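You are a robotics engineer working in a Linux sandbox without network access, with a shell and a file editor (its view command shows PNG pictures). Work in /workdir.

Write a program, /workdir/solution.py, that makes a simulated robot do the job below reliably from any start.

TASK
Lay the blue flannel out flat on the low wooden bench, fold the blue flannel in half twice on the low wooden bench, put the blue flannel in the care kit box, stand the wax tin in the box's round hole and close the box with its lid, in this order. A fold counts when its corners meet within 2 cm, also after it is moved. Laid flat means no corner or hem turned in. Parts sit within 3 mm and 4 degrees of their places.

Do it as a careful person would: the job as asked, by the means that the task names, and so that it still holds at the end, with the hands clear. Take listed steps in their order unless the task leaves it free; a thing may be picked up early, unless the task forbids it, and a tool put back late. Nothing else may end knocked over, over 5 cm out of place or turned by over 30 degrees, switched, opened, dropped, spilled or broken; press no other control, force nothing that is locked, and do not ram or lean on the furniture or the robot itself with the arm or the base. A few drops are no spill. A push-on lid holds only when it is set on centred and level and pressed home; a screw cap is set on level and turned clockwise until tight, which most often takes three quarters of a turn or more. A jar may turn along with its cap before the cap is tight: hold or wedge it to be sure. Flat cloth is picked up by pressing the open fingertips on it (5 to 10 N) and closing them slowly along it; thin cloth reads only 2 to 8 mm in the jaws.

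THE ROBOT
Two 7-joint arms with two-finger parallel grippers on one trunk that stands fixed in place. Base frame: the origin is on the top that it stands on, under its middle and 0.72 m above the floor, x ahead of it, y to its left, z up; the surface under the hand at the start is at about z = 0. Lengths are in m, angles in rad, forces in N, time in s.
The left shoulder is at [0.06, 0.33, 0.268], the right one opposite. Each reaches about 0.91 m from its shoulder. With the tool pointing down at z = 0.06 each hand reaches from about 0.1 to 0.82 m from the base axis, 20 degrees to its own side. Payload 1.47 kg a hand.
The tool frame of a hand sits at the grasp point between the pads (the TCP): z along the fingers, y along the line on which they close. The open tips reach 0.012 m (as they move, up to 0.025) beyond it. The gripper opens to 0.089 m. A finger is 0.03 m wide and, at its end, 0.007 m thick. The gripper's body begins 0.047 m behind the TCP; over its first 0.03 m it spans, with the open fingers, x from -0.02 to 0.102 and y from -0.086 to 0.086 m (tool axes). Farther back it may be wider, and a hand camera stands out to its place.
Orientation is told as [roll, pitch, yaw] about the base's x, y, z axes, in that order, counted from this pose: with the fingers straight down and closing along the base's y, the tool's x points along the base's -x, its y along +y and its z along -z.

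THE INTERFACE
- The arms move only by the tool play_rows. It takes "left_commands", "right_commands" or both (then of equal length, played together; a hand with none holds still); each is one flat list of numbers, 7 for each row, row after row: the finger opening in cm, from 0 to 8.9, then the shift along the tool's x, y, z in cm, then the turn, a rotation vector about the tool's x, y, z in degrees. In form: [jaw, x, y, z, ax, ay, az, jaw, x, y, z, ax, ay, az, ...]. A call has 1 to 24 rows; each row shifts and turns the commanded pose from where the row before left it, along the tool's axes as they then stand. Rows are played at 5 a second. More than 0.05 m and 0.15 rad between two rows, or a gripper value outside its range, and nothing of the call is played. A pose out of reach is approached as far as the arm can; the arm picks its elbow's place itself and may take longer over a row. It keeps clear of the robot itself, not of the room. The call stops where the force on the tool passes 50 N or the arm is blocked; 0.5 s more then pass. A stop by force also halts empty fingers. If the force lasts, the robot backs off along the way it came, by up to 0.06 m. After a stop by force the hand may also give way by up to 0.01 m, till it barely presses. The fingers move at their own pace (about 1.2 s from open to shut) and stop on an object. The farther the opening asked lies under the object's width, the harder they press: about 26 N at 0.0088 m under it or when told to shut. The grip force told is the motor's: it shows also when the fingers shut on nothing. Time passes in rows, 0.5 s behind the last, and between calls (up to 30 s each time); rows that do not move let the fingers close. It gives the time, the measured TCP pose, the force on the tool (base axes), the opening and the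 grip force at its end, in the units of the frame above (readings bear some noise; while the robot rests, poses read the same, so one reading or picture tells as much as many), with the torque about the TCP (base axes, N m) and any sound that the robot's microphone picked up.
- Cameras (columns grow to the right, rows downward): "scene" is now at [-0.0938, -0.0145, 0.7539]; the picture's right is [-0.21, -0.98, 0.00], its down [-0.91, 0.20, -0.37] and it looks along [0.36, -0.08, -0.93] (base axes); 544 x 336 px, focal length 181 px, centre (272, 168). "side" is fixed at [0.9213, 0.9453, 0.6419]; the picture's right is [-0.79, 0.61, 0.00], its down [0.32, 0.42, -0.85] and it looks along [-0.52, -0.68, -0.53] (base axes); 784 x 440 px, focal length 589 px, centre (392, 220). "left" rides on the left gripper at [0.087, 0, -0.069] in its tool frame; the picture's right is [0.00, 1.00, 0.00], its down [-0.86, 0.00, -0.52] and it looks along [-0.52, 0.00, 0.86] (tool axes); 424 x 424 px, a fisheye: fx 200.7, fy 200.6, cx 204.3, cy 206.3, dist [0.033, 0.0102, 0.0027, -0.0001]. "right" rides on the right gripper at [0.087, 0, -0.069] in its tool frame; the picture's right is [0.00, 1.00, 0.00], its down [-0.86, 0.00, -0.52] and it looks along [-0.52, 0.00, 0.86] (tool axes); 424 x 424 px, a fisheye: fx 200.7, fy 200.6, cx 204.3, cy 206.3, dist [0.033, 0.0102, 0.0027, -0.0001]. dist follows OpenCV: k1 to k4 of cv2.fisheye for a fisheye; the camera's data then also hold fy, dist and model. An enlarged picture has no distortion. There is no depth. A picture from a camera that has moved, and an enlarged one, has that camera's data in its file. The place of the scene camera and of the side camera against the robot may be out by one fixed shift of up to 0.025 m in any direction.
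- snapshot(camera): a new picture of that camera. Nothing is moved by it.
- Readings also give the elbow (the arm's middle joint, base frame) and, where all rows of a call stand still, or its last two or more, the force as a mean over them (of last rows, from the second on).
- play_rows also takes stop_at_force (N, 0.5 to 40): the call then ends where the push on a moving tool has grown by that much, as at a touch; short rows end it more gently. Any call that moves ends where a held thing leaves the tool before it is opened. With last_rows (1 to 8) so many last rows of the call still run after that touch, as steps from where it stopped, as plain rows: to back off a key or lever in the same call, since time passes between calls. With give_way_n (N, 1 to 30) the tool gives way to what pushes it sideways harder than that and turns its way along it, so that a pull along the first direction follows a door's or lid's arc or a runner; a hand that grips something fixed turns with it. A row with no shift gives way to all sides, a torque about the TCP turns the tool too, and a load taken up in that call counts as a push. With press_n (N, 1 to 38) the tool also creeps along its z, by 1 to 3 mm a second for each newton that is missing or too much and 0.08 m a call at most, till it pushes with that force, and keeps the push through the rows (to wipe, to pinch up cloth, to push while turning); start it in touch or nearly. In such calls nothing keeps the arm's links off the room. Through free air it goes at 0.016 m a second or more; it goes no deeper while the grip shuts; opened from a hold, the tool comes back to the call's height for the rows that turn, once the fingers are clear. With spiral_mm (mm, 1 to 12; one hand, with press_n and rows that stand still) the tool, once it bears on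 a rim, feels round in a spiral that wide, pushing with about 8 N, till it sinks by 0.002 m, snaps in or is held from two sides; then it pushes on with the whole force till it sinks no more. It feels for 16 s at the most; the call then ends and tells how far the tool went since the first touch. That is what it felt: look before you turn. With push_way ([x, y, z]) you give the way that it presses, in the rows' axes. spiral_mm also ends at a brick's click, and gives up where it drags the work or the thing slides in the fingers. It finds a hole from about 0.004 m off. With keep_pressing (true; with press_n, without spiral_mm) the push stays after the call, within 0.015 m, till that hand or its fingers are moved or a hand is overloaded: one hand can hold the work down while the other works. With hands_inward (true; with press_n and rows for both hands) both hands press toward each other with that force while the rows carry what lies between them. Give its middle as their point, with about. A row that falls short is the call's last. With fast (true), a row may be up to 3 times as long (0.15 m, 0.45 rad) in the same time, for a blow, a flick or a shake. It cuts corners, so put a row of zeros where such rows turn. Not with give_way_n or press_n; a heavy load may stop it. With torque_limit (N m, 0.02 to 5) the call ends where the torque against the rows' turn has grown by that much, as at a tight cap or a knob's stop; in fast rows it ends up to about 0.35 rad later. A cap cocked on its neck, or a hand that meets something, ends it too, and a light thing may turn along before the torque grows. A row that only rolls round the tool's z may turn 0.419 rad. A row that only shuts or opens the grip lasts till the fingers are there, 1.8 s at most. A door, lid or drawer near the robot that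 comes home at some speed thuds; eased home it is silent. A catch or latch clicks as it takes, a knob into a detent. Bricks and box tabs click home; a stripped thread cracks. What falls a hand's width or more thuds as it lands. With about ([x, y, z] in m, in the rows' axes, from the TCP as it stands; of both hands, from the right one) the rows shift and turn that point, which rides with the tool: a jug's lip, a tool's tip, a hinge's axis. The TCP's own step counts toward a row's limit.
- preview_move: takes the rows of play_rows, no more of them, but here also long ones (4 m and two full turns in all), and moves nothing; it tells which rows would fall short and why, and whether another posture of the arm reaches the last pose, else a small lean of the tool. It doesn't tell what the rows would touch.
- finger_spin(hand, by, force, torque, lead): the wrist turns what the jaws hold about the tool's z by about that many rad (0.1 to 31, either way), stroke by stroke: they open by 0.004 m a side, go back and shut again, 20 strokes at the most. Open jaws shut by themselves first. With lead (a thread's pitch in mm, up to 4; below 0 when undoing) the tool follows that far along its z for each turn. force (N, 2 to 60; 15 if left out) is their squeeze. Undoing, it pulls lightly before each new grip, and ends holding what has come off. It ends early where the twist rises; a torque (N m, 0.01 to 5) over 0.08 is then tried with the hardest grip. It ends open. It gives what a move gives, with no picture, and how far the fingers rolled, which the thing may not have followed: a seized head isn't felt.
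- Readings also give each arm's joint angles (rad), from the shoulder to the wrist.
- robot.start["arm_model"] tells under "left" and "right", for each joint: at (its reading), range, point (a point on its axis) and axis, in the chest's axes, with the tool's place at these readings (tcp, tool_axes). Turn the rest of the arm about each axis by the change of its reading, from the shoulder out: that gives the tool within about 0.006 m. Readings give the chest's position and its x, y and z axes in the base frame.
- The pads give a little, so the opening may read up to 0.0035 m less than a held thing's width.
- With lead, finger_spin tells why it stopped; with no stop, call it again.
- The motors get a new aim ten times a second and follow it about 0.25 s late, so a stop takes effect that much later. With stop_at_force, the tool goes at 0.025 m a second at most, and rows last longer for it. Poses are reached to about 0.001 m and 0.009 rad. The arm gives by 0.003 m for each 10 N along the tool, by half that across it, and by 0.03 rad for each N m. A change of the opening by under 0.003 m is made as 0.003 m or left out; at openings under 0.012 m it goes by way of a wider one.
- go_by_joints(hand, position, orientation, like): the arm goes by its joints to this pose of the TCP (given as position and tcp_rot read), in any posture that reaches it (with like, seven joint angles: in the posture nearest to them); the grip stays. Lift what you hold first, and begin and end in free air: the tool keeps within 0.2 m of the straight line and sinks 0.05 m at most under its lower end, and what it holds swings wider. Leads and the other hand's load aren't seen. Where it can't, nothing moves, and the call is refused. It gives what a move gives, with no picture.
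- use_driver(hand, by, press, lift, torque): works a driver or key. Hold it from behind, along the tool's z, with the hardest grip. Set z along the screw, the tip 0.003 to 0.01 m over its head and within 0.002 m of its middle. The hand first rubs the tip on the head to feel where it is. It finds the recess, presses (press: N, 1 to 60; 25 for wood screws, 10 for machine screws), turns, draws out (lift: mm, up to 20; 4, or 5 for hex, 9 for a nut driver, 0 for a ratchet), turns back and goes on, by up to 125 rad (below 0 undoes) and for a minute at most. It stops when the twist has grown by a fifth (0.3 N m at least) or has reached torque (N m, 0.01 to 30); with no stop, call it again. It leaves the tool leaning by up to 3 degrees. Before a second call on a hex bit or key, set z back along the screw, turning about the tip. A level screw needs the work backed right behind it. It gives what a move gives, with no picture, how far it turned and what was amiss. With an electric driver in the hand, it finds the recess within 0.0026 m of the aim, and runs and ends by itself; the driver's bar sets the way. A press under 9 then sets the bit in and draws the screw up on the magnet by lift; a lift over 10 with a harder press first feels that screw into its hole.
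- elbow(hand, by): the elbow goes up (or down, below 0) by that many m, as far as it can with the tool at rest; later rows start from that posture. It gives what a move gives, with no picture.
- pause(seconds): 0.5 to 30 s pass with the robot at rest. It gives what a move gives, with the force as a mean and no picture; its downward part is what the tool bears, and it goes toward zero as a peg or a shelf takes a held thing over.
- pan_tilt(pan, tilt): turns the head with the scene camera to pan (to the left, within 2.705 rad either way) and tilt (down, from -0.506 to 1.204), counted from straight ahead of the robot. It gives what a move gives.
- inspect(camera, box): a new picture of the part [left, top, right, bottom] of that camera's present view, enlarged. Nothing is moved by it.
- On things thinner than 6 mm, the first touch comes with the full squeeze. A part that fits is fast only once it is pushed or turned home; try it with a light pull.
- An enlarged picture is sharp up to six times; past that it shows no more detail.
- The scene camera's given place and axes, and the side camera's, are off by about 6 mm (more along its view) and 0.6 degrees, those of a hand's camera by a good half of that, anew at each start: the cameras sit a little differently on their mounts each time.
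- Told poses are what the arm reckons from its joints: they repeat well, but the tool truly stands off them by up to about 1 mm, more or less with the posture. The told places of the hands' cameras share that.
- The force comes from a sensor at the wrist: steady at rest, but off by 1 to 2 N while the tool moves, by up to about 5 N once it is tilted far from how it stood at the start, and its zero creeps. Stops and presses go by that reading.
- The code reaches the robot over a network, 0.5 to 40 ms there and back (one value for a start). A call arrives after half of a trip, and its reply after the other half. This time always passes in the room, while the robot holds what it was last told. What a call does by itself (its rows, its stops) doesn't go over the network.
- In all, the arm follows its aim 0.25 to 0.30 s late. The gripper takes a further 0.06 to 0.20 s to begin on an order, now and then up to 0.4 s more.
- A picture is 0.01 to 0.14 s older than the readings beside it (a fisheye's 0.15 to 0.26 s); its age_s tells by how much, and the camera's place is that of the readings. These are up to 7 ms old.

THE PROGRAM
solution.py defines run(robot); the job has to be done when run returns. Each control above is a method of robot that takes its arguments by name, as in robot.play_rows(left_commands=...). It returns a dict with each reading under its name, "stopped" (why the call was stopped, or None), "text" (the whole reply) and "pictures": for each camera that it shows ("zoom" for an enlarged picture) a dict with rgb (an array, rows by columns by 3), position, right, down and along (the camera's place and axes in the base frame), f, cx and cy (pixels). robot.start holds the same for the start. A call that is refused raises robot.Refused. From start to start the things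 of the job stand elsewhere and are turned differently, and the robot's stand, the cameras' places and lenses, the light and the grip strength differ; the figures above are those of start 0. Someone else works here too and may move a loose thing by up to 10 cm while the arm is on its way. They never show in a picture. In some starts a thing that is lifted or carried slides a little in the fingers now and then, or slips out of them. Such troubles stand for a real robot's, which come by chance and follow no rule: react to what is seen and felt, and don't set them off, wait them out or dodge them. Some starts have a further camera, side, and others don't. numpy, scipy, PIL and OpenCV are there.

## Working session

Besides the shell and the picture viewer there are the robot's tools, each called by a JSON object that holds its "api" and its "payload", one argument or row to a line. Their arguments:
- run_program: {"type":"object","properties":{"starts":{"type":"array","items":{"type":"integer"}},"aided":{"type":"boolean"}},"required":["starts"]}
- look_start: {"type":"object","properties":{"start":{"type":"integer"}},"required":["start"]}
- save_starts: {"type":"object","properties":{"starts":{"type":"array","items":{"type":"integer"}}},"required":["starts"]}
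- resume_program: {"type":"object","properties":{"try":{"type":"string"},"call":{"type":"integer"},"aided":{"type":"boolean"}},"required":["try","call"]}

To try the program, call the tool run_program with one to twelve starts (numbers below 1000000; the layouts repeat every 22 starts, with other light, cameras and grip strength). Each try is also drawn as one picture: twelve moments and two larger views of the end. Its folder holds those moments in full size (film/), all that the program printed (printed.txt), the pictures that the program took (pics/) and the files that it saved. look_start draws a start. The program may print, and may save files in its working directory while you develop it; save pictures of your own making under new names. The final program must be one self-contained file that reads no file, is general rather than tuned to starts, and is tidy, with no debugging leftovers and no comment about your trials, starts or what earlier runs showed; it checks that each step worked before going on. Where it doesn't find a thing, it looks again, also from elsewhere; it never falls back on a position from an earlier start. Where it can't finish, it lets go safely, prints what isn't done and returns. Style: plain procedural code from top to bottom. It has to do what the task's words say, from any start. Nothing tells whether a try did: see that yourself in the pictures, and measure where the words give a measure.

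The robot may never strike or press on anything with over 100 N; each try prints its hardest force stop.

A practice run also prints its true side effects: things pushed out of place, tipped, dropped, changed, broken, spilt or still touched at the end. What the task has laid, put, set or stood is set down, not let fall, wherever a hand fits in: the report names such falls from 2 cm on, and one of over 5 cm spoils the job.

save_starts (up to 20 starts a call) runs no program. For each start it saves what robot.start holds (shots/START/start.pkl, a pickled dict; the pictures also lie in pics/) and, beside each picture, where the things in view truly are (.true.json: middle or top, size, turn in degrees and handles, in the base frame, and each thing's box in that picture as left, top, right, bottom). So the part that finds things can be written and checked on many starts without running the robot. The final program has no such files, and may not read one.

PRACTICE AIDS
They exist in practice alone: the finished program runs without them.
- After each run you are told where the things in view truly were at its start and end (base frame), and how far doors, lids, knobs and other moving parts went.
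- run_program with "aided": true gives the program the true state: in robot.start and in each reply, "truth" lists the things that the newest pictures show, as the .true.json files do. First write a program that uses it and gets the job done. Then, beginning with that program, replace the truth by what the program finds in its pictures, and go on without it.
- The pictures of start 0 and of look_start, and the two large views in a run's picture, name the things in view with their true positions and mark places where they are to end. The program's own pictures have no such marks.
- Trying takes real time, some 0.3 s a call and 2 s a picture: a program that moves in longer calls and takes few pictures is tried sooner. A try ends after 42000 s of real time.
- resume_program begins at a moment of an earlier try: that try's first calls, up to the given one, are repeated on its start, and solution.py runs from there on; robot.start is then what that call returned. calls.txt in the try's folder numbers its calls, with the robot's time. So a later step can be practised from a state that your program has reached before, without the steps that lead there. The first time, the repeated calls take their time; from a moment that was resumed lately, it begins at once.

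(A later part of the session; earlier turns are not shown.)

{"api": "run_program", "payload": {
  "starts": [0,1,2,3,4,5,6,7,8,9,10,11],
  "aided": true
}}

```text
start 0: the program ran to its end; ended at 540 s after 316 calls; force stops 0; side effects: none; picture: runs/028_start0/film.png
truly, at the start (base frame, m): blue flannel middle [0.418, 0.038, 0.019], its own corners [[0.378, -0.034, 0.003], [0.475, 0.015, 0.002], [0.465, 0.14, 0.003], [0.331, 0.003, 0.003]], 28% lying open; low wooden bench top [0.297, 0.099, 0.0], turned 45.0 degrees; care kit box inside top [0.711, 0.159, 0.005], turned 45.0 degrees; red wax tin middle [0.146, -0.088, 0.016], turned 47.0 degrees; maple box lid middle [0.263, -0.256, 0.018], turned 51.0 degrees; care kit box middle [0.686, 0.184, 0.022], turned 45.0 degrees
truly, at the end (base frame, m): blue flannel middle [0.44, 0.19, 0.008], its own corners [[0.429, 0.225, 0.006], [0.515, 0.06, 0.001], [0.455, 0.029, 0.001], [0.402, 0.19, 0.023]], 37% lying open; low wooden bench top [0.297, 0.099, 0.0], turned 45.0 degrees; care kit box inside top [0.708, 0.154, 0.005], turned 44.0 degrees; red wax tin middle [0.615, 0.251, 0.021], turned 30.0 degrees; maple box lid middle [0.682, 0.179, 0.056], turned 44.0 degrees
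k 0
real 4346

start 1: the program ran to its end; ended at 797 s after 500 calls; force stops 0; side effects: none; picture: runs/028_start1/film.png
truly, at the start (base frame, m): blue flannel middle [0.445, 0.057, 0.017], its own corners [[0.433, -0.042, 0.017], [0.512, 0.041, 0.001], [0.443, 0.183, 0.001], [0.349, 0.013, 0.002]], 29% lying open; low wooden bench top [0.297, 0.17, 0.0], turned 45.0 degrees; care kit box inside top [0.711, 0.23, 0.005], turned 45.0 degrees; red wax tin middle [0.124, -0.018, 0.016], turned 48.0 degrees; maple box lid middle [0.24, -0.173, 0.018], turned -57.0 degrees
truly, at the end (base frame, m): blue flannel middle [0.465, 0.052, 0.003], its own corners [[0.64, 0.07, 0.001], [0.523, 0.163, 0.001], [0.262, 0.092, 0.001], [0.457, -0.118, 0.014]], 73% lying open; low wooden bench top [0.297, 0.17, 0.0], turned 45.0 degrees; care kit box inside top [0.703, 0.211, 0.005], turned 49.0 degrees; red wax tin middle [0.605, 0.295, 0.026], turned 2.0 degrees; maple box lid middle [0.5, 0.031, 0.021], turned -132.0 degrees; care kit box middle [0.677, 0.234, 0.022], turned 49.0 degrees
k 1
real 4903

start 2: the program ran to its end; ended at 523 s after 348 calls; force stops 0; side effects: none; picture: runs/028_start2/film.png
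truly, at the start (base frame, m): blue flannel middle [0.432, 0.044, 0.019], its own corners [[0.438, -0.043, 0.002], [0.503, 0.033, 0.002], [0.438, 0.136, 0.011], [0.352, -0.022, 0.003]], 28% lying open; low wooden bench top [0.297, 0.17, 0.0], turned 45.0 degrees; care kit box inside top [0.711, 0.23, 0.005], turned 45.0 degrees; red wax tin middle [0.129, -0.005, 0.016], turned 31.0 degrees; maple box lid middle [0.242, -0.192, 0.018], turned -38.0 degrees; care kit box middle [0.686, 0.254, 0.022], turned 45.0 degrees
truly, at the end (base frame, m): blue flannel middle [0.329, 0.181, 0.003], its own corners [[0.529, 0.173, 0.007], [0.343, 0.376, 0.001], [0.135, 0.176, 0.015], [0.315, -0.011, 0.001]], 90% lying open; low wooden bench top [0.297, 0.17, 0.0], turned 45.0 degrees; care kit box inside top [0.706, 0.225, 0.005], turned 45.0 degrees; red wax tin middle [0.129, -0.005, 0.016], turned 31.0 degrees; maple box lid middle [0.68, 0.25, 0.056], turned 45.0 degrees; care kit box middle [0.681, 0.25, 0.022], turned 45.0 degrees
k 2
real 4005

start 3: the program ran to its end; ended at 536 s after 416 calls; force stops 0; side effects: none; picture: runs/028_start3/film.png
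truly, at the start (base frame, m): blue flannel middle [0.4, 0.069, 0.018], its own corners [[0.364, 0.0, 0.001], [0.463, 0.044, 0.002], [0.459, 0.157, 0.008], [0.289, 0.061, 0.003]], 29% lying open; low wooden bench top [0.297, 0.17, 0.0], turned 45.0 degrees; care kit box inside top [0.711, 0.23, 0.005], turned 45.0 degrees; red wax tin middle [0.145, -0.007, 0.016], turned 48.0 degrees; maple box lid middle [0.27, -0.169, 0.018], turned 124.0 degrees
truly, at the end (base frame, m): blue flannel middle [0.366, 0.213, 0.004], its own corners [[0.408, 0.013, 0.003], [0.513, 0.277, 0.002], [0.405, 0.35, 0.001], [0.178, 0.177, 0.001]], 77% lying open; low wooden bench top [0.297, 0.17, 0.0], turned 45.0 degrees; care kit box inside top [0.711, 0.23, 0.005], turned 45.0 degrees; red wax tin middle [0.145, -0.007, 0.016], turned 48.0 degrees; maple box lid middle [0.686, 0.255, 0.056], turned -135.0 degrees; care kit box middle [0.686, 0.254, 0.022], turned 45.0 degrees
k 3
real 3522

start 4: the program ran to its end; ended at 489 s after 324 calls; force stops 0; side effects: none; picture: runs/028_start4/film.png
truly, at the start (base frame, m): blue flannel middle [0.422, 0.048, 0.018], its own corners [[0.391, -0.03, 0.001], [0.489, 0.018, 0.002], [0.463, 0.152, 0.001], [0.304, 0.021, 0.003]], 30% lying open; low wooden bench top [0.297, 0.17, 0.0], turned 45.0 degrees; care kit box inside top [0.711, 0.23, 0.005], turned 45.0 degrees; red wax tin middle [0.112, -0.02, 0.016], turned 52.0 degrees; maple box lid middle [0.215, -0.185, 0.018], turned 138.0 degrees
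truly, at the end (base frame, m): blue flannel middle [0.349, 0.162, 0.003], its own corners [[0.359, 0.363, 0.002], [0.545, 0.164, 0.01], [0.348, -0.043, 0.007], [0.151, 0.157, 0.002]], 93% lying open; low wooden bench top [0.297, 0.17, 0.0], turned 45.0 degrees; care kit box inside top [0.711, 0.232, 0.005], turned 45.0 degrees; red wax tin middle [0.112, -0.02, 0.016], turned 52.0 degrees; maple box lid middle [0.687, 0.257, 0.056], turned -135.0 degrees; care kit box middle [0.687, 0.257, 0.022], turned 45.0 degrees
k 4
real 3383

start 5: the program ran to its end; ended at 378 s after 249 calls; force stops 0; side effects: none; picture: runs/028_start5/film.png
truly, at the start (base frame, m): blue flannel middle [0.444, -0.025, 0.018], its own corners [[0.41, -0.104, 0.007], [0.509, -0.055, 0.002], [0.454, 0.104, 0.001], [0.348, -0.061, 0.003]], 28% lying open; low wooden bench top [0.262, 0.134, 0.0], turned 45.0 degrees; care kit box inside top [0.675, 0.194, 0.005], turned 45.0 degrees; red wax tin middle [0.093, -0.043, 0.016], turned 56.0 degrees; maple box lid middle [0.226, -0.195, 0.018], turned -42.0 degrees; care kit box middle [0.651, 0.219, 0.022], turned 45.0 degrees
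truly, at the end (base frame, m): blue flannel middle [0.411, 0.053, 0.002], its own corners [[0.525, -0.067, 0.011], [0.429, 0.214, 0.009], [0.426, 0.216, 0.004], [0.52, -0.061, 0.001]], 52% lying open; low wooden bench top [0.262, 0.134, 0.0], turned 45.0 degrees; care kit box inside top [0.675, 0.194, 0.005], turned 45.0 degrees; red wax tin middle [0.093, -0.043, 0.016], turned 56.0 degrees; maple box lid middle [0.651, 0.22, 0.056], turned 45.0 degrees; care kit box middle [0.651, 0.219, 0.022], turned 45.0 degrees
k 5
real 2062

start 6: the program ran to its end; ended at 570 s after 374 calls; force stops 0; side effects: care flannel on the floor; picture: runs/028_start6/film.png
truly, at the start (base frame, m): blue flannel middle [0.403, 0.004, 0.016], its own corners [[0.372, -0.074, 0.001], [0.463, -0.011, 0.002], [0.434, 0.118, 0.001], [0.284, -0.06, 0.001]], 35% lying open; low wooden bench top [0.332, 0.134, 0.0], turned 45.0 degrees; care kit box inside top [0.746, 0.194, 0.005], turned 45.0 degrees; red wax tin middle [0.157, -0.056, 0.016], turned 46.0 degrees; maple box lid middle [0.31, -0.206, 0.019], turned 157.0 degrees
truly, at the end (base frame, m): blue flannel middle [0.651, -0.141, -0.711], its own corners [[0.582, -0.254, -0.719], [0.786, -0.13, -0.719], [0.804, -0.1, -0.719], [0.608, -0.236, -0.715]], 39% lying open; low wooden bench top [0.332, 0.134, 0.0], turned 45.0 degrees; care kit box inside top [0.743, 0.196, 0.005], turned 45.0 degrees; red wax tin middle [0.649, 0.292, 0.021], turned -60.0 degrees; maple box lid middle [0.72, 0.221, 0.056], turned -135.0 degrees
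k 6
real 3344

start 7: the program ran to its end; ended at 519 s after 349 calls; force stops 0; side effects: none; picture: runs/028_start7/film.png
truly, at the start (base frame, m): blue flannel middle [0.428, 0.034, 0.019], its own corners [[0.406, -0.042, 0.001], [0.485, 0.033, 0.002], [0.453, 0.134, 0.003], [0.337, -0.018, 0.003]], 28% lying open; low wooden bench top [0.297, 0.17, 0.0], turned 45.0 degrees; care kit box inside top [0.711, 0.23, 0.005], turned 45.0 degrees; red wax tin middle [0.124, -0.022, 0.016], turned 55.0 degrees; maple box lid middle [0.24, -0.205, 0.018], turned 54.0 degrees; care kit box middle [0.686, 0.254, 0.022], turned 45.0 degrees
truly, at the end (base frame, m): blue flannel middle [0.288, 0.166, 0.005], its own corners [[0.372, 0.354, 0.002], [0.258, 0.107, 0.001], [0.163, 0.018, 0.001], [0.434, 0.095, 0.014]], 66% lying open; low wooden bench top [0.297, 0.17, 0.0], turned 45.0 degrees; care kit box inside top [0.708, 0.228, 0.005], turned 45.0 degrees; red wax tin middle [0.612, 0.324, 0.021], turned 29.0 degrees; maple box lid middle [0.684, 0.253, 0.056], turned 45.0 degrees; care kit box middle [0.683, 0.253, 0.022], turned 45.0 degrees
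k 7
real 3566

start 8: the program ran to its end; ended at 691 s after 455 calls; force stops 0; side effects: none; picture: runs/028_start8/film.png
truly, at the start (base frame, m): blue flannel middle [0.428, 0.118, 0.017], its own corners [[0.395, 0.039, 0.005], [0.496, 0.082, 0.002], [0.485, 0.217, 0.001], [0.314, 0.088, 0.004]], 33% lying open; low wooden bench top [0.297, 0.17, 0.0], turned 45.0 degrees; care kit box inside top [0.711, 0.23, 0.005], turned 45.0 degrees; red wax tin middle [0.125, -0.038, 0.016], turned 53.0 degrees; maple box lid middle [0.244, -0.195, 0.018], turned -40.0 degrees; care kit box middle [0.686, 0.254, 0.022], turned 45.0 degrees
truly, at the end (base frame, m): blue flannel middle [0.437, 0.04, 0.003], its own corners [[0.433, -0.171, 0.001], [0.286, 0.039, 0.004], [0.441, 0.238, 0.002], [0.635, 0.044, 0.001]], 93% lying open; low wooden bench top [0.297, 0.17, 0.0], turned 45.0 degrees; care kit box inside top [0.711, 0.213, 0.005], turned 45.0 degrees; red wax tin middle [0.615, 0.309, 0.021], turned -29.0 degrees; maple box lid middle [0.686, 0.237, 0.056], turned 45.0 degrees; care kit box middle [0.686, 0.237, 0.022], turned 45.0 degrees
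k 8
real 4164

start 9: the program ran to its end; ended at 564 s after 390 calls; force stops 0; side effects: none; picture: runs/028_start9/film.png
truly, at the start (base frame, m): blue flannel middle [0.452, 0.018, 0.017], its own corners [[0.446, -0.073, 0.01], [0.518, 0.008, 0.001], [0.46, 0.121, 0.001], [0.353, -0.056, 0.002]], 30% lying open; low wooden bench top [0.297, 0.17, 0.0], turned 45.0 degrees; care kit box inside top [0.711, 0.23, 0.005], turned 45.0 degrees; red wax tin middle [0.13, -0.007, 0.016], turned 59.0 degrees; maple box lid middle [0.264, -0.189, 0.018], turned -18.0 degrees; care kit box middle [0.686, 0.254, 0.022], turned 45.0 degrees
truly, at the end (base frame, m): blue flannel middle [0.407, 0.182, 0.008], its own corners [[0.502, 0.285, 0.014], [0.38, 0.209, 0.002], [0.404, 0.114, 0.001], [0.428, 0.03, 0.001]], 43% lying open; low wooden bench top [0.297, 0.17, 0.0], turned 45.0 degrees; care kit box inside top [0.71, 0.229, 0.005], turned 45.0 degrees; red wax tin middle [0.614, 0.324, 0.021], turned 20.0 degrees; maple box lid middle [0.685, 0.252, 0.056], turned 45.0 degrees; care kit box middle [0.685, 0.253, 0.022], turned 45.0 degrees
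k 9
real 3768

start 10: the program ran to its end; ended at 611 s after 399 calls; force stops 0; side effects: none; picture: runs/028_start10/film.png
truly, at the start (base frame, m): blue flannel middle [0.425, 0.058, 0.017], its own corners [[0.41, -0.025, 0.001], [0.492, 0.045, 0.002], [0.458, 0.158, 0.017], [0.316, -0.005, 0.004]], 32% lying open; low wooden bench top [0.297, 0.099, 0.0], turned 45.0 degrees; care kit box inside top [0.711, 0.159, 0.005], turned 45.0 degrees; red wax tin middle [0.132, -0.084, 0.016], turned 35.0 degrees; maple box lid middle [0.3, -0.265, 0.018], turned 140.0 degrees; care kit box middle [0.686, 0.184, 0.022], turned 45.0 degrees
truly, at the end (base frame, m): blue flannel middle [0.462, 0.02, 0.002], its own corners [[0.259, 0.012, 0.001], [0.46, -0.155, 0.021], [0.663, 0.018, 0.002], [0.465, 0.217, 0.001]], 91% lying open; low wooden bench top [0.297, 0.099, 0.0], turned 45.0 degrees; care kit box inside top [0.711, 0.158, 0.005], turned 45.0 degrees; red wax tin middle [0.614, 0.253, 0.021], turned 30.0 degrees; maple box lid middle [0.496, -0.01, 0.02], turned -134.0 degrees
k 10
real 3749

start 11: the program ran to its end; ended at 560 s after 365 calls; force stops 0; side effects: none; picture: runs/028_start11/film.png
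truly, at the start (base frame, m): blue flannel middle [0.455, 0.08, 0.018], its own corners [[0.439, -0.001, 0.006], [0.512, 0.077, 0.001], [0.465, 0.193, 0.001], [0.364, 0.019, 0.004]], 30% lying open; low wooden bench top [0.297, 0.17, 0.0], turned 45.0 degrees; care kit box inside top [0.711, 0.23, 0.005], turned 45.0 degrees; red wax tin middle [0.124, -0.026, 0.016], turned 47.0 degrees; maple box lid middle [0.26, -0.179, 0.018], turned 114.0 degrees; care kit box middle [0.686, 0.254, 0.022], turned 45.0 degrees
truly, at the end (base frame, m): blue flannel middle [0.422, 0.088, 0.002], its own corners [[0.257, 0.1, 0.001], [0.536, 0.197, 0.001], [0.538, 0.207, 0.001], [0.259, 0.102, 0.003]], 52% lying open; low wooden bench top [0.297, 0.17, 0.0], turned 45.0 degrees; care kit box inside top [0.706, 0.226, 0.005], turned 47.0 degrees; red wax tin middle [0.608, 0.318, 0.021], turned 10.0 degrees; maple box lid middle [0.68, 0.249, 0.056], turned 47.0 degrees; care kit box middle [0.681, 0.25, 0.022], turned 47.0 degrees
k 11
real 3198
```

```bash
cd /workdir; for i in 0 1 2 3 4 5; do echo "== $i"; grep -A40 STAT runs/028_start$i/log.txt | cut -c1-330; done
```

```text
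== 0
[ 539.7  4346] STAT @22
 
 28s sNone a0.29 [ 60 109] o0.28 z56: pair(l2* rx)drag169 l3.8 pair(l2* r3)drag0 r2.9 span270 
 112s sNone a0.92 [255 285 286 293] o0.91 z23: hem255 
 135s s0 a1.00 [284 289 289 296] o0.99 z13: tip0.00 l2.9/r2.9 l2.9/r2.9 
 173s s1 a0.53 [ 5 28] o0.51 z15: tip0.55 l3.2/r3.8 l3.2/r3.8 
 217s sNone a0.31 [61] o0.30 z24: shake l8.3 
 251s sNone a0.19 [96] o0.19 z35: pair(lx rx*)drag233 r7.0 pair(l2 rx*)drag0 l6.1 slip pair(lx* rx)drag0 r3.2 span285 
 389s sNone a0.40 [16 57] o0.39 z29: shake l2.6 !! the flannel would not lie as it should @414
 l50.9 touch8.1 spiral4.7 top37.2 tin off4.6 @472
 lid z10.5 t0.7 l24.0 held x0.2 z-0.3 a0.2 s1.00 touch2.0 spiral-3.8 lid z48.3 t0.0 top48.4 @537

== 1
[ 797.5  4903] STAT @26
 
 31s sNone a0.30 [102 116] o0.29 z60: pair(l2* r3)drag81 l2.6 pair(l2* r3)drag0 r2.9 span270 
 108s sNone a0.99 [281 286 289 292] o0.98 z10: hem282 
 128s s0 a1.01 [289 291 293 294] o0.98 z10: tip0.35 l2.9/r2.9 l2.9/r2.9 
 170s s1 a0.53 [7 8] o0.52 z12: tip0.44 !! stopped in row 2 (right hand): the held thing left the tool;  
 221s sNone a0.43 [ 7 13] o0.42 z38: shake l2.6 
 250s sNone a0.33 [70 82] o0.33 z31: pair(lx* rx)drag112 l3.5 pair(lx* r3)drag0 r0.0 pair(lx* rx)drag0 r5.8 span220 
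 355s sNone a0.33 [35 72] o0.32 z31: shake l4.5 
 381s sNone a0.38 [88 96] o0.37 z29: pair(l0* rx)drag42 l3.5 pair(lx* rx)drag0 r2.9 span238 !! the flannel would not lie as it should @455
 l51.8 touch8.8 spiral1.1 top36.6 tin off5.7 l51.5 touch10.2 spiral1.5 top36.5 tin off5.4 l49.9 touch10.8 spiral5.4 top43.3 tin off2.7 l49.9 touch8.2 spiral0.3 top36.4 tin off6.2 l49.9 touch11.5 spiral4.6 !! tin @664
 lid z11.4 t0.5 l24.0 held x0.0 z-0.0 a0.0 s0.00 !! the lid has slid in the fingers lid z13.4 t0.7 l24.0 held x0.0 z-0.0 a0.0 s0.00 !! the lid has slid in the fingers lid z13.3 t0.7 l24.0 held x0.0 z-0.0 a0.0 s0.00 !! the lid has slid in the fingers lid z45.6 t15.4 l0.0 !! the fingers missed lid z38.4 t10.9 l0.0 !! the fingers m

== 2
[ 523.1  4005] STAT @24
 
 30s sNone a0.28 [ 89 100] o0.28 z64: pair(lx r3*)drag365 r5.9 pair(l1 rx*)drag0 l2.8 span285 
 128s sNone a0.40 [117 126 208 224] o0.39 z38: shake l2.4 
 156s sNone a0.41 [ 73 108] o0.40 z37: pair(l1* rx)drag84 l9.5 pair(lx* r2)drag0 r2.8 span264 
 233s sNone a0.69 [131 250 257 286] o0.68 z35: pair(lx* r3)drag0 l3.5 r2.1 span275 
 290s sNone a0.73 [182 246 268 287] o0.72 z32: pair(lx r3*)drag0 r3.8 l2.4 span285 
 359s sNone a0.69 [130 248 279 285] o0.67 z21: pair(l1* r2)drag0 l2.8 r7.3 span270 !! the flannel would not lie as it should @420
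 refused !! the left hand was stopped on its way: the left hand fell short refused !! the left hand was stopped on its way: the left hand fell short refused !! the left hand was stopped on its way: the left hand fell short refused !! the left hand was stopped on its way: the left hand fell short refused !! the left hand was stop
 lid z11.9 t0.5 l24.1 held x1.8 z-2.5 a-0.1 s0.94 touch5.6 spiral-4.7 lid z49.0 t0.5 top47.4 @521

== 3
[ 536.1  3522] STAT @24
 
 29s sNone a0.30 [ 97 108] o0.29 z58: pair(l2* r3)drag82 l0.0 
 60s sNone a0.32 [ 90 100] o0.31 z55: pair(l2* r3)drag72 l1.6 
 88s sNone a0.34 [93 96] o0.34 z45: pair(l2* rx)drag230 l4.8 pair(lx* r3)drag0 r11.5 span285 
 168s sNone a0.77 [126 245 283 284] o0.73 z31: pair(lx r0*)drag96 r2.4 !! no second corner can be taken 
 236s sNone a0.83 [129 280 283 287] o0.80 z32: pair(lx r3*)drag0 r2.9 l7.2 span285 
 312s sNone a0.81 [119 269 280 287] o0.78 z31: pair(lx r0*)drag56 r2.4 !! no second corner can be taken 
 376s sNone a0.87 [177 274 283 289] o0.84 z24: pair(lx r3*)drag5 r6.5 pair(lx rx*)drag0 l2.9 span270 !! the flannel would not lie as it should @453
 refused !! the left hand was stopped on its way: the left hand fell short refused !! the left hand was stopped on its way: the left hand fell short refused !! the left hand was stopped on its way: the left hand fell short refused !! the left hand was stopped on its way: the left hand fell short refused !! the left hand was stop
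 lid z12.2 t0.1 l24.0 held x0.4 z0.4 a0.1 s1.00 touch0.5 lid z49.6 t0.2 top47.4 @534

== 4
[ 489.0  3383] STAT @22
 
 28s sNone a0.30 [101 109] o0.30 z57: pair(l2* r3)drag69 l2.3 pair(l2* r3)drag0 r2.9 span275 
 106s sNone a0.96 [266 283 286 294] o0.96 z16: hem270 
 126s sNone a1.00 [286 294 296 297] o0.99 z14: hem287 
 146s s0 a1.01 [294 294 295 297] o1.00 z6: tip0.35 l2.9/r2.9 l2.9/r2.9 
 186s s1 a0.52 [8 8] o0.52 z10: tip0.44 !! stopped in row 1 (left hand): the held thing left the tool;  
 234s sNone a0.43 [7 8] o0.43 z38: shake l5.5 
 265s sNone a0.41 [43 49] o0.40 z30: pair(lx* rx)drag134 l3.2 pair(lx* rx)drag0 r2.9 span238 
 345s sNone a0.69 [ 95 214 226 285] o0.66 z42: pair(l0* r3)drag0 l2.9 r3.2 span275 !! the flannel would not lie as it should @407
 refused !! the left hand was stopped on its way: the left hand fell short refused !! the left hand was stopped on its way: the left hand fell short refused !! the left hand was stopped on its way: the left hand fell short refused !! the left hand was stopped on its way: the left hand fell short refused !! the left hand was stop
 lid z11.2 t0.9 l24.1 held x1.3 z0.9 a0.1 s1.00 touch-0.3 lid z49.0 t0.4 top47.4 @486

== 5
[ 377.6  2062] STAT @23
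 
 29s sNone a0.28 [ 76 111] o0.28 z54: pair(l2* r3)drag80 l2.6 pair(lx* r3)drag0 r3.2 span270 
 116s sNone a0.97 [272 283 285 288] o0.95 z16: hem274 
 138s sNone a0.99 [282 287 294 296] o0.98 z15: hem283 
 160s s0 a0.99 [290 290 296 297] o0.99 z9: tip0.35 l2.9/r2.9 l2.9/r2.9 !! the left hand fell short 
 225s s1 a0.52 [ 6 13] o0.52 z12: way)[0] for sign in (1, -1))
                                     ~~~~~^~~~~~~~~~~
TypeError: unsupported operand type(s) for *: 'int' and 'NoneType'
 @225
 refused !! the left hand was stopped on its way: the left hand fell short !! the left hand fell short refused !! the left hand was stopped on its way: the left hand fell short !! the left hand fell short refused !! the left hand was stopped on its way: the left hand fell short !! tin @330
 lid z11.5 t0.8 l24.0 held x-0.8 z0.1 a0.0 s1.00 touch0.2 lid z48.7 t0.8 top47.6 @375
```

```bash
cd /workdir && for i in 6 7 8 9 10 11; do echo "== $i"; grep -A40 STAT runs/028_start$i/log.txt | cut -c1-330; done
```

```text
== 6
[ 569.9  3344] STAT @24
 
 30s sNone a0.35 [ 89 111] o0.35 z52: pair(l2* rx)drag188 l3.2 pair(lx* r3)drag0 r2.7 span280 
 119s sNone a0.88 [235 288 289 292] o0.88 z22: hem234 
 138s sNone a0.99 [289 290 290 292] o0.97 z10: hem291 
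 157s sNone a0.98 [284 290 293 295] o0.98 z9: pair(l1* r0)drag0 l2.7 r2.7 span275 
 223s sNone a0.97 [282 284 292 293] o0.95 z14: hem278 
 243s sNone a0.99 [287 290 292 297] o0.98 z10: hem283 
 263s s0 a0.99 [287 287 297 297] o0.98 z7: tip0.00 !! stopped in row 3 (left hand): the force on the tool changed by as much as was asked;  
 300s s0 a0.98 [287 287 297 297] o0.98 z7: tip0.00 l2.7/r2.7 l2.7/r2.7 
 335s s1 a0.51 [ 9 10] o0.51 z14: tip0.44 l4.5/r4.5 l4.5/r4.5 !! the flannel is nowhere to be seen !! the flannel would not lie as it should @428
 l0.0 !! the fingers missed l52.0 !! stopped in row 14 (left hand): the held thing left the tool;  l50.5 touch9.6 spiral0.2 top36.2 tin off3.5 @520
 lid z11.5 t0.6 l24.0 held x0.7 z1.4 a0.4 s0.94 touch0.7 lid z48.7 t0.6 top47.3 @568

== 7
[ 518.9  3566] STAT @22
 
 28s sNone a0.28 [ 73 106] o0.28 z55: pair(l2* r3)drag88 l3.3 pair(lx* r3)drag0 r6.3 span275 
 113s sNone a0.89 [226 284 286 291] o0.88 z22: hem229 
 138s sNone a0.99 [284 287 288 294] o0.98 z14: hem287 
 158s sNone a0.99 [283 284 285 294] o0.97 z14: pair(l2* rx)drag39 l2.3 !! no second corner can be taken 
 222s sNone a0.96 [246 273 289 295] o0.94 z27: hem246 
 243s s0 a1.00 [285 287 290 293] o0.99 z14: tip0.35 l2.6/r2.6 l2.6/r2.6 
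 280s s1 a0.52 [12 21] o0.51 z15: tip0.55 l10.9/r4.3 l11.2/r4.3 
 313s sNone a0.30 [65] o0.29 z26: shake l3.3 
 342s sNone a0.31 [21 69] o0.30 z39: pair(l0* rx)drag145 l2.6 pair(lx* rx)drag0 r7.3 span285 !! the flannel would not lie as it should @419
 l51.5 touch9.3 spiral1.3 top36.5 tin off2.4 @469
 lid z11.0 t0.2 l24.1 held x1.3 z0.1 a0.1 s1.00 touch-0.4 lid z48.7 t0.6 top47.8 @517

== 8
[ 691.0  4164] STAT @25
 
 31s sNone a0.33 [ 95 110] o0.33 z54: pair(l2* r0)drag66 l8.8 pair(lx* rx)drag0 r2.7 span285 
 112s sNone a0.45 [126 158 217 233] o0.45 z39: shake l2.4 
 147s sNone a0.46 [ 92 117] o0.45 z39: pair(lx r3*)drag183 r2.7 !! no second corner can be taken 
 225s sNone a0.45 [ 97 123 189 193] o0.45 z36: shake l5.2 
 254s sNone a0.41 [ 93 117] o0.39 z40: pair(l3* r0)drag36 l2.7 pair(l3* r0)drag0 r2.7 span264 
 336s sNone a0.93 [235 263 282 294] o0.92 z24: hem265 
 354s sNone a0.99 [258 266 289 294] o0.97 z11: hem279 
 371s sNone a0.98 [260 263 285 295] o0.96 z10: pair(l2* rx)drag19 l2.7 !! no second corner can be taken !! the flannel would not lie as it should @435
 l50.8 !! stopped in row 12 (left hand): the held thing left the tool;  l52.0 touch9.6 spiral-0.4 top42.5 tin off4.4 l51.6 touch8.3 spiral-1.7 top43.3 tin off6.9 l50.0 touch13.8 spiral7.8 top43.3 tin off3.5 l50.4 touch12.7 spiral5.9 !! tin @626
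 lid z11.5 t0.7 l24.0 held x-1.9 z-3.4 a-0.0 s1.00 touch8.6 spiral-2.6 lid z49.7 t1.1 top47.2 @688

== 9
[ 564.5  3768] STAT @24
 
 30s sNone a0.30 [ 95 109] o0.30 z62: pair(l2* r3)drag68 l0.0 
 59s sNone a0.29 [ 95 108] o0.30 z57: pair(l2* r3)drag73 l2.3 pair(l2* rx)drag0 r7.5 slip !! stopped in row 9 (left hand): the held thing left the tool;  
 171s sNone a0.21 [106] o0.19 z52: shake l2.9 
 204s sNone a0.26 [114] o0.25 z35: pair(lx r1*)drag183 r8.7 !! no second corner can be taken 
 275s sNone a0.27 [109] o0.26 z34: shake l4.9 
 301s sNone a0.25 [43 73] o0.26 z41: pair(lx r0*)drag164 r7.2 !! no second corner can be taken 
 373s sNone a0.26 [40 80] o0.27 z37: shake l3.2 
 398s sNone a0.38 [83 83] o0.38 z39: pair(lx r3*)drag155 r3.2 !! no second corner can be taken !! the flannel would not lie as it should @466
 l51.9 touch10.0 spiral0.0 top37.2 tin off2.2 @518
 lid z12.3 t0.2 l24.1 held x-0.2 z1.1 a-0.2 s1.00 touch0.0 lid z51.0 t0.3 top48.1 @563

== 10
[ 611.0  3749] STAT @24
 
 29s sNone a0.33 [ 96 108] o0.32 z53: pair(l0 r3*)drag137 r2.7 pair(l0 rx*)drag0 l2.7 span270 
 120s sNone a0.99 [282 289 291 291] o0.98 z11: hem281 
 143s sNone a1.00 [288 293 293 296] o1.00 z10: hem285 
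 165s s0 a1.01 [291 298 298 298] o1.00 z7: tip0.35 l2.7/r2.7 l2.7/r2.7 
 207s s1 a0.52 [4 4] o0.52 z12: tip0.55 !! stopped in row 1 (right hand): the held thing left the tool;  
 258s sNone a0.43 [4 8] o0.43 z34: shake l2.4 
 286s sNone a0.45 [53 88] o0.45 z33: pair(lx rx*)drag77 r3.2 pair(lx rx*)drag0 l2.7 span238 
 365s sNone a0.74 [150 174 232 261] o0.73 z28: pair(l2* r1)drag0 l2.7 r2.4 span280 !! the flannel would not lie as it should @422
 l51.6 touch8.6 spiral0.5 top36.3 tin off2.2 @474
 lid z11.8 t0.4 l24.0 held x0.0 z-0.0 a0.0 s0.00 !! the lid has slid in the fingers lid z12.2 t0.5 l24.0 held x0.0 z-0.0 a0.0 s0.00 !! the lid has slid in the fingers lid z12.2 t0.6 l24.0 held x0.0 z-0.0 a0.0 s0.00 !! the lid has slid in the fingers lid z12.2 t0.8 l24.0 held x0.0 z-0.0 a0.0 s0.00 !! the lid has slid in the finge

== 11
[ 559.8  3198] STAT @24
 
 30s sNone a0.30 [ 78 107] o0.30 z55: pair(l2* r3)drag79 l2.5 pair(lx* r3)drag0 r2.7 span250 
 108s sNone a0.96 [275 278 289 293] o0.95 z12: hem273 
 128s s0 a1.00 [289 291 292 295] o0.98 z8: tip0.35 l2.5/r2.7 l2.5/r2.7 
 166s s1 a0.52 [ 5 10] o0.52 z11: tip0.44 !! the hands have no room to fold 
 182s s1 a0.52 [ 5 10] o0.52 z11: tip0.44 !! the hands have no room to fold 
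 199s s1 a0.52 [ 5 10] o0.52 z11: tip0.44 !! the hands have no room to fold 
 217s s1 a0.52 [ 5 10] o0.52 z11: shake l0.0 !! the fingers caught nothing 
 256s s1 a0.51 [3 9] o0.51 z11: pair(l2* r0)drag0 l2.7 r2.7 span280 
 326s sNone a0.97 [277 283 294 296] o0.97 z16: hem278 
 346s sNone a1.00 [290 291 295 298] o0.99 z10: hem288 
 366s s0 a1.00 [288 296 296 296] o0.99 z7: tip0.35 l2.7/r2.7 l2.7/r2.7 
 403s s1 a0.52 [ 3 10] o0.52 z11: tip0.44 !! the hands have no room to fold !! the flannel would not lie as it should @413
 l52.0 touch9.4 spiral2.4 top35.8 tin off5.5 l52.0 touch10.9 spiral1.4 top35.9 tin off2.1 @508
 lid z12.2 t0.7 l24.0 held x1.8 z2.2 a-0.2 s0.94 touch-0.7 lid z49.2 t0.2 top46.7 @557
```

```bash
cd /workdir && cat raw.py | head -40; for i in 1 4 10; do grep -n -B6 -A1 "held thing left" runs/028_start$i/log.txt | grep -v "array\|\[ 0\.\|^.*File" | cut -c1-420 | head -8; done
```

```text
# raw pictures: raw.py out tagregex cols height [maxper] rundirs...
import re, os
exec(open('/workdir/dev.py').read())
out,rx,cols,H,mx=sys.argv[1:6]; ims=[]; H=int(H)
for d in sys.argv[6:]:
    n=0
    for e in events(d):
        if re.search(rx,e['tag']) and n<int(mx):
            n+=1; im=cv2.imread(e['file']); h,w=im.shape[:2]; m=0 if os.environ.get("FULL") else max((w-h)//2,0)
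            ims.append(label(cv2.resize(im[:,m:w-m],(H*(w-2*m)//h,H),interpolation=cv2.INTER_AREA),d.split('start')[-1]+' '+e['tag']+' %.0f'%e['clock']))
montage(ims,int(cols),out,1)
69:[ 185.9  1371] stopped stopped in row 2 (right hand): the held thing left the tool; the commanded pose is now the measured one
70-[ 185.9  1371] Traceback (most recent call last):
--
82-                              ~~~~~~^^^^^^^^^^^^^^^^^
84-    must(move({hand: [changed(grip, z=0.016, jaw=jaw) for jaw in (0.028, 0)] for hand, grip in grips.items()}, rest=2))
85-    ~~~~^^^^^^^^^^^^^^^^^^^^^^^^^^^^^^^^^^^^^^^^^^^^^^^^^^^^^^^^^^^^^^^^^^^^^^^^^^^^^^^^^^^^^^^^^^^^^^^^^^^^^^^^^^^^^^^
87-    raise Trouble(stopped)
88:<run_path>.Trouble: stopped in row 2 (right hand): the held thing left the tool; the commanded pose is now the measured one
71:[ 201.1  1403] stopped stopped in row 1 (left hand): the held thing left the tool; the commanded pose is now the measured one
72-[ 201.1  1403] Traceback (most recent call last):
--
84-                              ~~~~~~^^^^^^^^^^^^^^^^^
86-    must(move({hand: [changed(grip, z=0.016, jaw=jaw) for jaw in (0.028, 0)] for hand, grip in grips.items()}, rest=2))
87-    ~~~~^^^^^^^^^^^^^^^^^^^^^^^^^^^^^^^^^^^^^^^^^^^^^^^^^^^^^^^^^^^^^^^^^^^^^^^^^^^^^^^^^^^^^^^^^^^^^^^^^^^^^^^^^^^^^^^
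89-    raise Trouble(stopped)
90:<run_path>.Trouble: stopped in row 1 (left hand): the held thing left the tool; the commanded pose is now the measured one
74:[ 224.8  1514] stopped stopped in row 1 (right hand): the held thing left the tool; the commanded pose is now the measured one
75-[ 224.8  1514] Traceback (most recent call last):
--
87-                              ~~~~~~^^^^^^^^^^^^^^^^^
89-    must(move({hand: [changed(grip, z=0.016, jaw=jaw) for jaw in (0.028, 0)] for hand, grip in grips.items()}, rest=2))
90-    ~~~~^^^^^^^^^^^^^^^^^^^^^^^^^^^^^^^^^^^^^^^^^^^^^^^^^^^^^^^^^^^^^^^^^^^^^^^^^^^^^^^^^^^^^^^^^^^^^^^^^^^^^^^^^^^^^^^
92-    raise Trouble(stopped)
93:<run_path>.Trouble: stopped in row 1 (right hand): the held thing left the tool; the commanded pose is now the measured one
```

```bash
cd /workdir && for i in 0 7 6; do echo == $i; awk '/seen 1/{c++} c>=1' runs/028_start$i/log.txt | grep "seen\|fold \(pinched\|top\|landed\)\|bite" | head -10 | cut -c1-260; done; python3 raw.py /tmp/a.png "fold" 3 250 6 runs/028_start0 runs/028_start7
```

```text
== 0
[ 173.3  1430] seen 1 true [[0.488, -0.076, 0.014], [0.392, 0.204, 0.003], [0.389, 0.208, 0.001], [0.466, -0.064, 0.001]] 0.51 0.015
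[ 192.7  1607] bite left [ 0.4275  0.0618  0.0114 -2.8296 -0.073   0.2423  0.    ] F [0.2, 0.0, 0.3] w 0.0032 25.7 q [0.428, 0.391, 0.124, 2.119, 0.192, 0.815, 0.712]
[ 192.7  1607] bite right [ 0.3168  0.0195  0.0109  0.3061  0.067  -0.2347  0.    ] F [0.4, 0.6, 0.0] w 0.0038 7.4 q [1.162, 0.182, -0.209, 2.541, -0.466, 0.26, -2.047]
[ 192.7  1608] fold pinched true [[0.487, -0.026, 0.01], [0.386, 0.188, 0.004], [0.384, 0.196, 0.003], [0.461, -0.033, 0.001]] 0.037 0.42
[ 196.5  1664] bite left [ 0.3752  0.2293  0.1511 -2.8295 -0.0733  0.2401  0.    ] F [0.4, 0.0, 0.0] w 0.0032 25.6 q [0.248, -0.211, -0.026, 2.398, 0.127, 1.178, 0.471]
[ 196.5  1664] bite right [ 0.2631  0.1947  0.1503  0.3067  0.0736 -0.2389  0.    ] F [0.2, 0.4, -0.2] w 0.0038 7.4 q [1.319, 0.253, -0.049, 1.929, -0.262, 0.836, -2.011]
[ 196.5  1665] fold top true [[0.399, 0.221, 0.043], [0.357, 0.26, 0.019], [0.378, 0.218, 0.001], [0.376, 0.234, 0.037]] 0.173 0.09
[ 202.0  1747] fold landed true [[0.44, 0.108, 0.001], [0.402, 0.133, 0.012], [0.399, 0.15, 0.014], [0.412, 0.117, 0.009]] 0.032 0.28
[ 217.0  1816] seen None true [[0.44, 0.109, 0.001], [0.402, 0.134, 0.011], [0.398, 0.151, 0.013], [0.412, 0.117, 0.009]] 0.3 0.024
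[ 232.8  1974] bite left [ 0.2898  0.0752  0.0032 -3.5362 -0.0019 -0.0046  0.    ] F [-0.1, 0.2, 5.3] w 0.0083 3.1 q [0.806, 0.026, 0.03, 2.712, -0.01, 0.398, 0.45]
== 7
[ 279.9  1926] seen 1 true [[0.242, 0.074, 0.001], [0.534, 0.128, 0.001], [0.537, 0.14, 0.001], [0.258, 0.072, 0.015]] 0.51 0.015
[ 295.4  2029] bite left [ 0.389   0.0939  0.0124 -1.3435 -0.2407 -0.0597  0.    ] F [-0.2, 0.2, 0.4] w 0.0109 26.1 q [0.171, 0.115, 0.433, 2.635, 0.497, 0.244, 1.922]
[ 295.4  2029] bite right [ 0.416  -0.022   0.0122 -4.4804  0.2476  0.0565  0.    ] F [-0.1, 0.2, 0.2] w 0.0043 27.0 q [0.312, 0.305, 0.33, 2.339, 0.328, 0.435, 1.669]
[ 295.4  2031] fold pinched true [[0.269, 0.079, 0.001], [0.507, 0.123, 0.001], [0.508, 0.133, 0.001], [0.287, 0.079, 0.015]] 0.036 0.42
[ 299.4  2091] bite left [ 0.2172  0.0519  0.1521 -1.2709 -0.3815  0.4659  0.    ] F [1.4, -1.1, 0.8] w 0.0112 26.5 q [0.316, -0.367, 0.304, 2.609, 0.738, 1.204, 2.072]
[ 299.4  2091] bite right [ 0.2432 -0.0619  0.152  -4.5535  0.1284  0.5851  0.    ] F [-0.2, 0.0, 0.1] w 0.0043 25.9 q [0.332, -0.099, 0.295, 2.34, 0.473, 1.353, 1.82]
[ 299.4  2092] fold top true [[0.209, 0.026, 0.001], [0.21, 0.022, 0.003], [0.202, 0.056, 0.022], [0.195, 0.054, 0.05]] 0.171 0.08
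[ 303.1  2143] fold landed true [[0.303, 0.045, 0.002], [0.308, 0.043, 0.001], [0.322, 0.086, 0.004], [0.34, 0.088, 0.017]] 0.032 0.27
[ 313.3  2196] seen None true [[0.303, 0.046, 0.002], [0.308, 0.043, 0.001], [0.322, 0.086, 0.004], [0.345, 0.094, 0.016]] 0.29 0.026
[ 321.2  2269] bite left [ 0.377  -0.0522  0.0038 -1.93    0.     -0.      0.    ] F [-0.4, 0.2, 6.7] w 0.0033 20.7 q [0.892, 0.408, -0.014, 2.14, 0.012, 0.593, 2.082]
== 6
[ 335.3  2319] seen 1 true [[0.259, 0.096, 0.002], [0.54, 0.195, 0.001], [0.541, 0.205, 0.004], [0.261, 0.104, 0.005]] 0.51 0.014
[ 355.3  2481] bite left [ 0.402   0.1396  0.0125 -1.2275 -0.2358 -0.0801  0.    ] F [0.3, -0.3, 0.8] w 0.0045 23.4 q [0.089, 0.079, 0.407, 2.67, 0.574, 0.253, 1.859]
[ 355.3  2481] bite right [ 0.4412  0.0305  0.0115 -4.3719  0.2425  0.088   0.    ] F [-0.6, 0.6, 0.5] w 0.0045 7.4 q [0.471, 0.44, 0.218, 2.112, 0.3, 0.536, 1.642]
[ 355.3  2483] fold pinched true [[0.288, 0.11, 0.003], [0.512, 0.187, 0.001], [0.509, 0.194, 0.005], [0.298, 0.124, 0.004]] 0.039 0.41
[ 359.1  2541] bite left [ 0.2358  0.0789  0.1505 -1.225  -0.2352 -0.0847  0.    ] F [0.4, 0.0, 0.8] w 0.0045 23.2 q [0.361, -0.853, 0.56, 2.859, 0.667, 0.916, 2.337]
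[ 359.1  2541] bite right [ 0.274  -0.0293  0.1513 -4.3627  0.2326  0.089   0.    ] F [-0.2, -0.1, 0.0] w 0.0045 6.6 q [0.548, -0.375, 0.276, 2.592, 0.438, 0.85, 1.751]
[ 359.1  2542] fold top true [[0.219, 0.075, 0.022], [0.237, 0.082, 0.022], [0.239, 0.094, 0.028], [0.214, 0.084, 0.038]] 0.177 0.07
[ 362.6  2602] fold landed true [[0.336, 0.124, 0.005], [0.339, 0.122, 0.003], [0.346, 0.135, 0.001], [0.347, 0.136, 0.008]] 0.036 0.24
    raise Trouble("the %s is nowhere to be seen" % name)
<run_path>.Trouble: the flannel is nowhere to be seen
```

View /tmp/a.png

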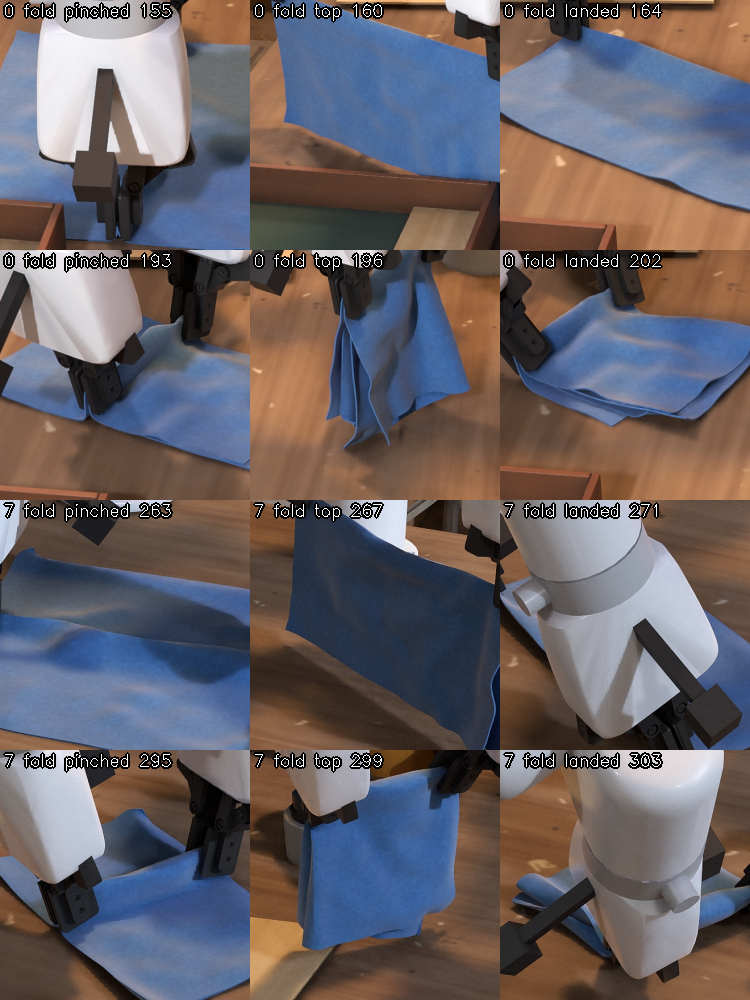

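```bash
cd /workdir && awk '/fold landed/{c++} c>=2' runs/028_start6/log.txt | head -8 | cut -c1-260; grep -n "^36[0-9]\|^37[0-9]" runs/028_start6/moves.txt | cut -c1-250
```

```text
[ 362.6  2602] fold landed true [[0.336, 0.124, 0.005], [0.339, 0.122, 0.003], [0.346, 0.135, 0.001], [0.347, 0.136, 0.008]] 0.036 0.24
[ 417.1  2853] Traceback (most recent call last):
  File "solution.py", line 1595, in pack_flannel
    view = see_flannel((0.39, 0.39, 0.33, 0.26)[expected + 1])
  File "solution.py", line 1120, in see_flannel
    AT["flannel"] = search("flannel")
                    ~~~~~~^^^^^^^^^^^
  File "solution.py", line 1089, in search
169:362.6 play_rows l [ 0.457  0.158  0.013 -1.169] [-0.02  0.4   0.22  2.15  0.46  0.9   1.83] 0.0047 23.1 r [ 0.496  0.05   0.013 -4.428] [0.46 0.93 0.17 1.23 0.22 1.35 1.79] 0.0045 7.2
170:363.8 play_rows l [ 0.454  0.156  0.014 -1.169] [-0.02  0.39  0.23  2.17  0.46  0.89  1.83] 0.0155 0.0 r [ 0.493  0.049  0.015 -4.428] [0.46 0.91 0.17 1.25 0.22 1.35 1.79] 0.0165 0.1
171:366.1 play_rows l [ 0.476  0.165  0.101 -1.169] [ 0.2   0.06  0.18  2.28 -0.03  0.78  2.37] 0.0155 0.0 r [ 0.516  0.057  0.101 -4.428] [ 0.66  0.53  0.04  1.62 -0.02  1.    2.  ] 0.0165 0.2
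172:369.1 go_by_joints l [ 0.477  0.165  0.101 -1.169] [ 0.2   0.07  0.18  2.28 -0.03  0.78  2.37] 0.0155 0.1 r [ 0.333 -0.517  0.2   -4.428] [-0.59 -0.47 -0.01  2.5  -0.    1.12  0.69] 0.0165 0.1
173:370.5 go_by_joints l [ 0.43   0.031  0.166 -1.328] [ 0.61  0.06  0.07  2.08 -0.01  1.    2.5 ] 0.0155 0.0 r [ 0.333 -0.516  0.2   -4.428] [-0.59 -0.47 -0.01  2.5  -0.    1.12  0.69] 0.0165 0.1
174:372.2 play_rows l [ 0.43   0.031  0.166 -1.328] [ 0.61  0.06  0.07  2.08 -0.01  1.    2.5 ] 0.0887 0.0 r [ 0.333 -0.516  0.2   -4.428] [-0.59 -0.47 -0.01  2.5  -0.    1.12  0.69] 0.0165 0.1
175:374.9 go_by_joints l [ 0.656  0.239  0.326 -2.401] [ 0.16  0.51 -0.01  0.99  0.01  1.64  0.89] 0.0887 0.0 r [ 0.333 -0.516  0.2   -4.428] [-0.59 -0.47 -0.01  2.5  -0.    1.12  0.69] 0.0165 0.1
176:375.6 play_rows l [ 0.655  0.238  0.326 -2.401] [ 0.16  0.51 -0.01  1.    0.01  1.64  0.89] 0.0887 0.0 r [ 0.333 -0.516  0.2   -4.428] [-0.59 -0.47 -0.01  2.5  -0.    1.12  0.69] 0.0165 0.1
177:377.9 go_by_joints l [ 0.436  0.018  0.326 -2.401] [0.68 0.04 0.01 1.65 0.   1.46 1.43] 0.0887 0.2 r [ 0.333 -0.516  0.2   -4.428] [-0.59 -0.47 -0.01  2.5  -0.    1.12  0.69] 0.0165 0.1
178:379.4 play_rows l [ 0.435  0.018  0.326 -2.401] [0.68 0.03 0.01 1.65 0.   1.46 1.43] 0.0887 0.1 r [ 0.333 -0.516  0.2   -4.428] [-0.59 -0.47 -0.01  2.5  -0.    1.12  0.69] 0.0165 0.0
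```

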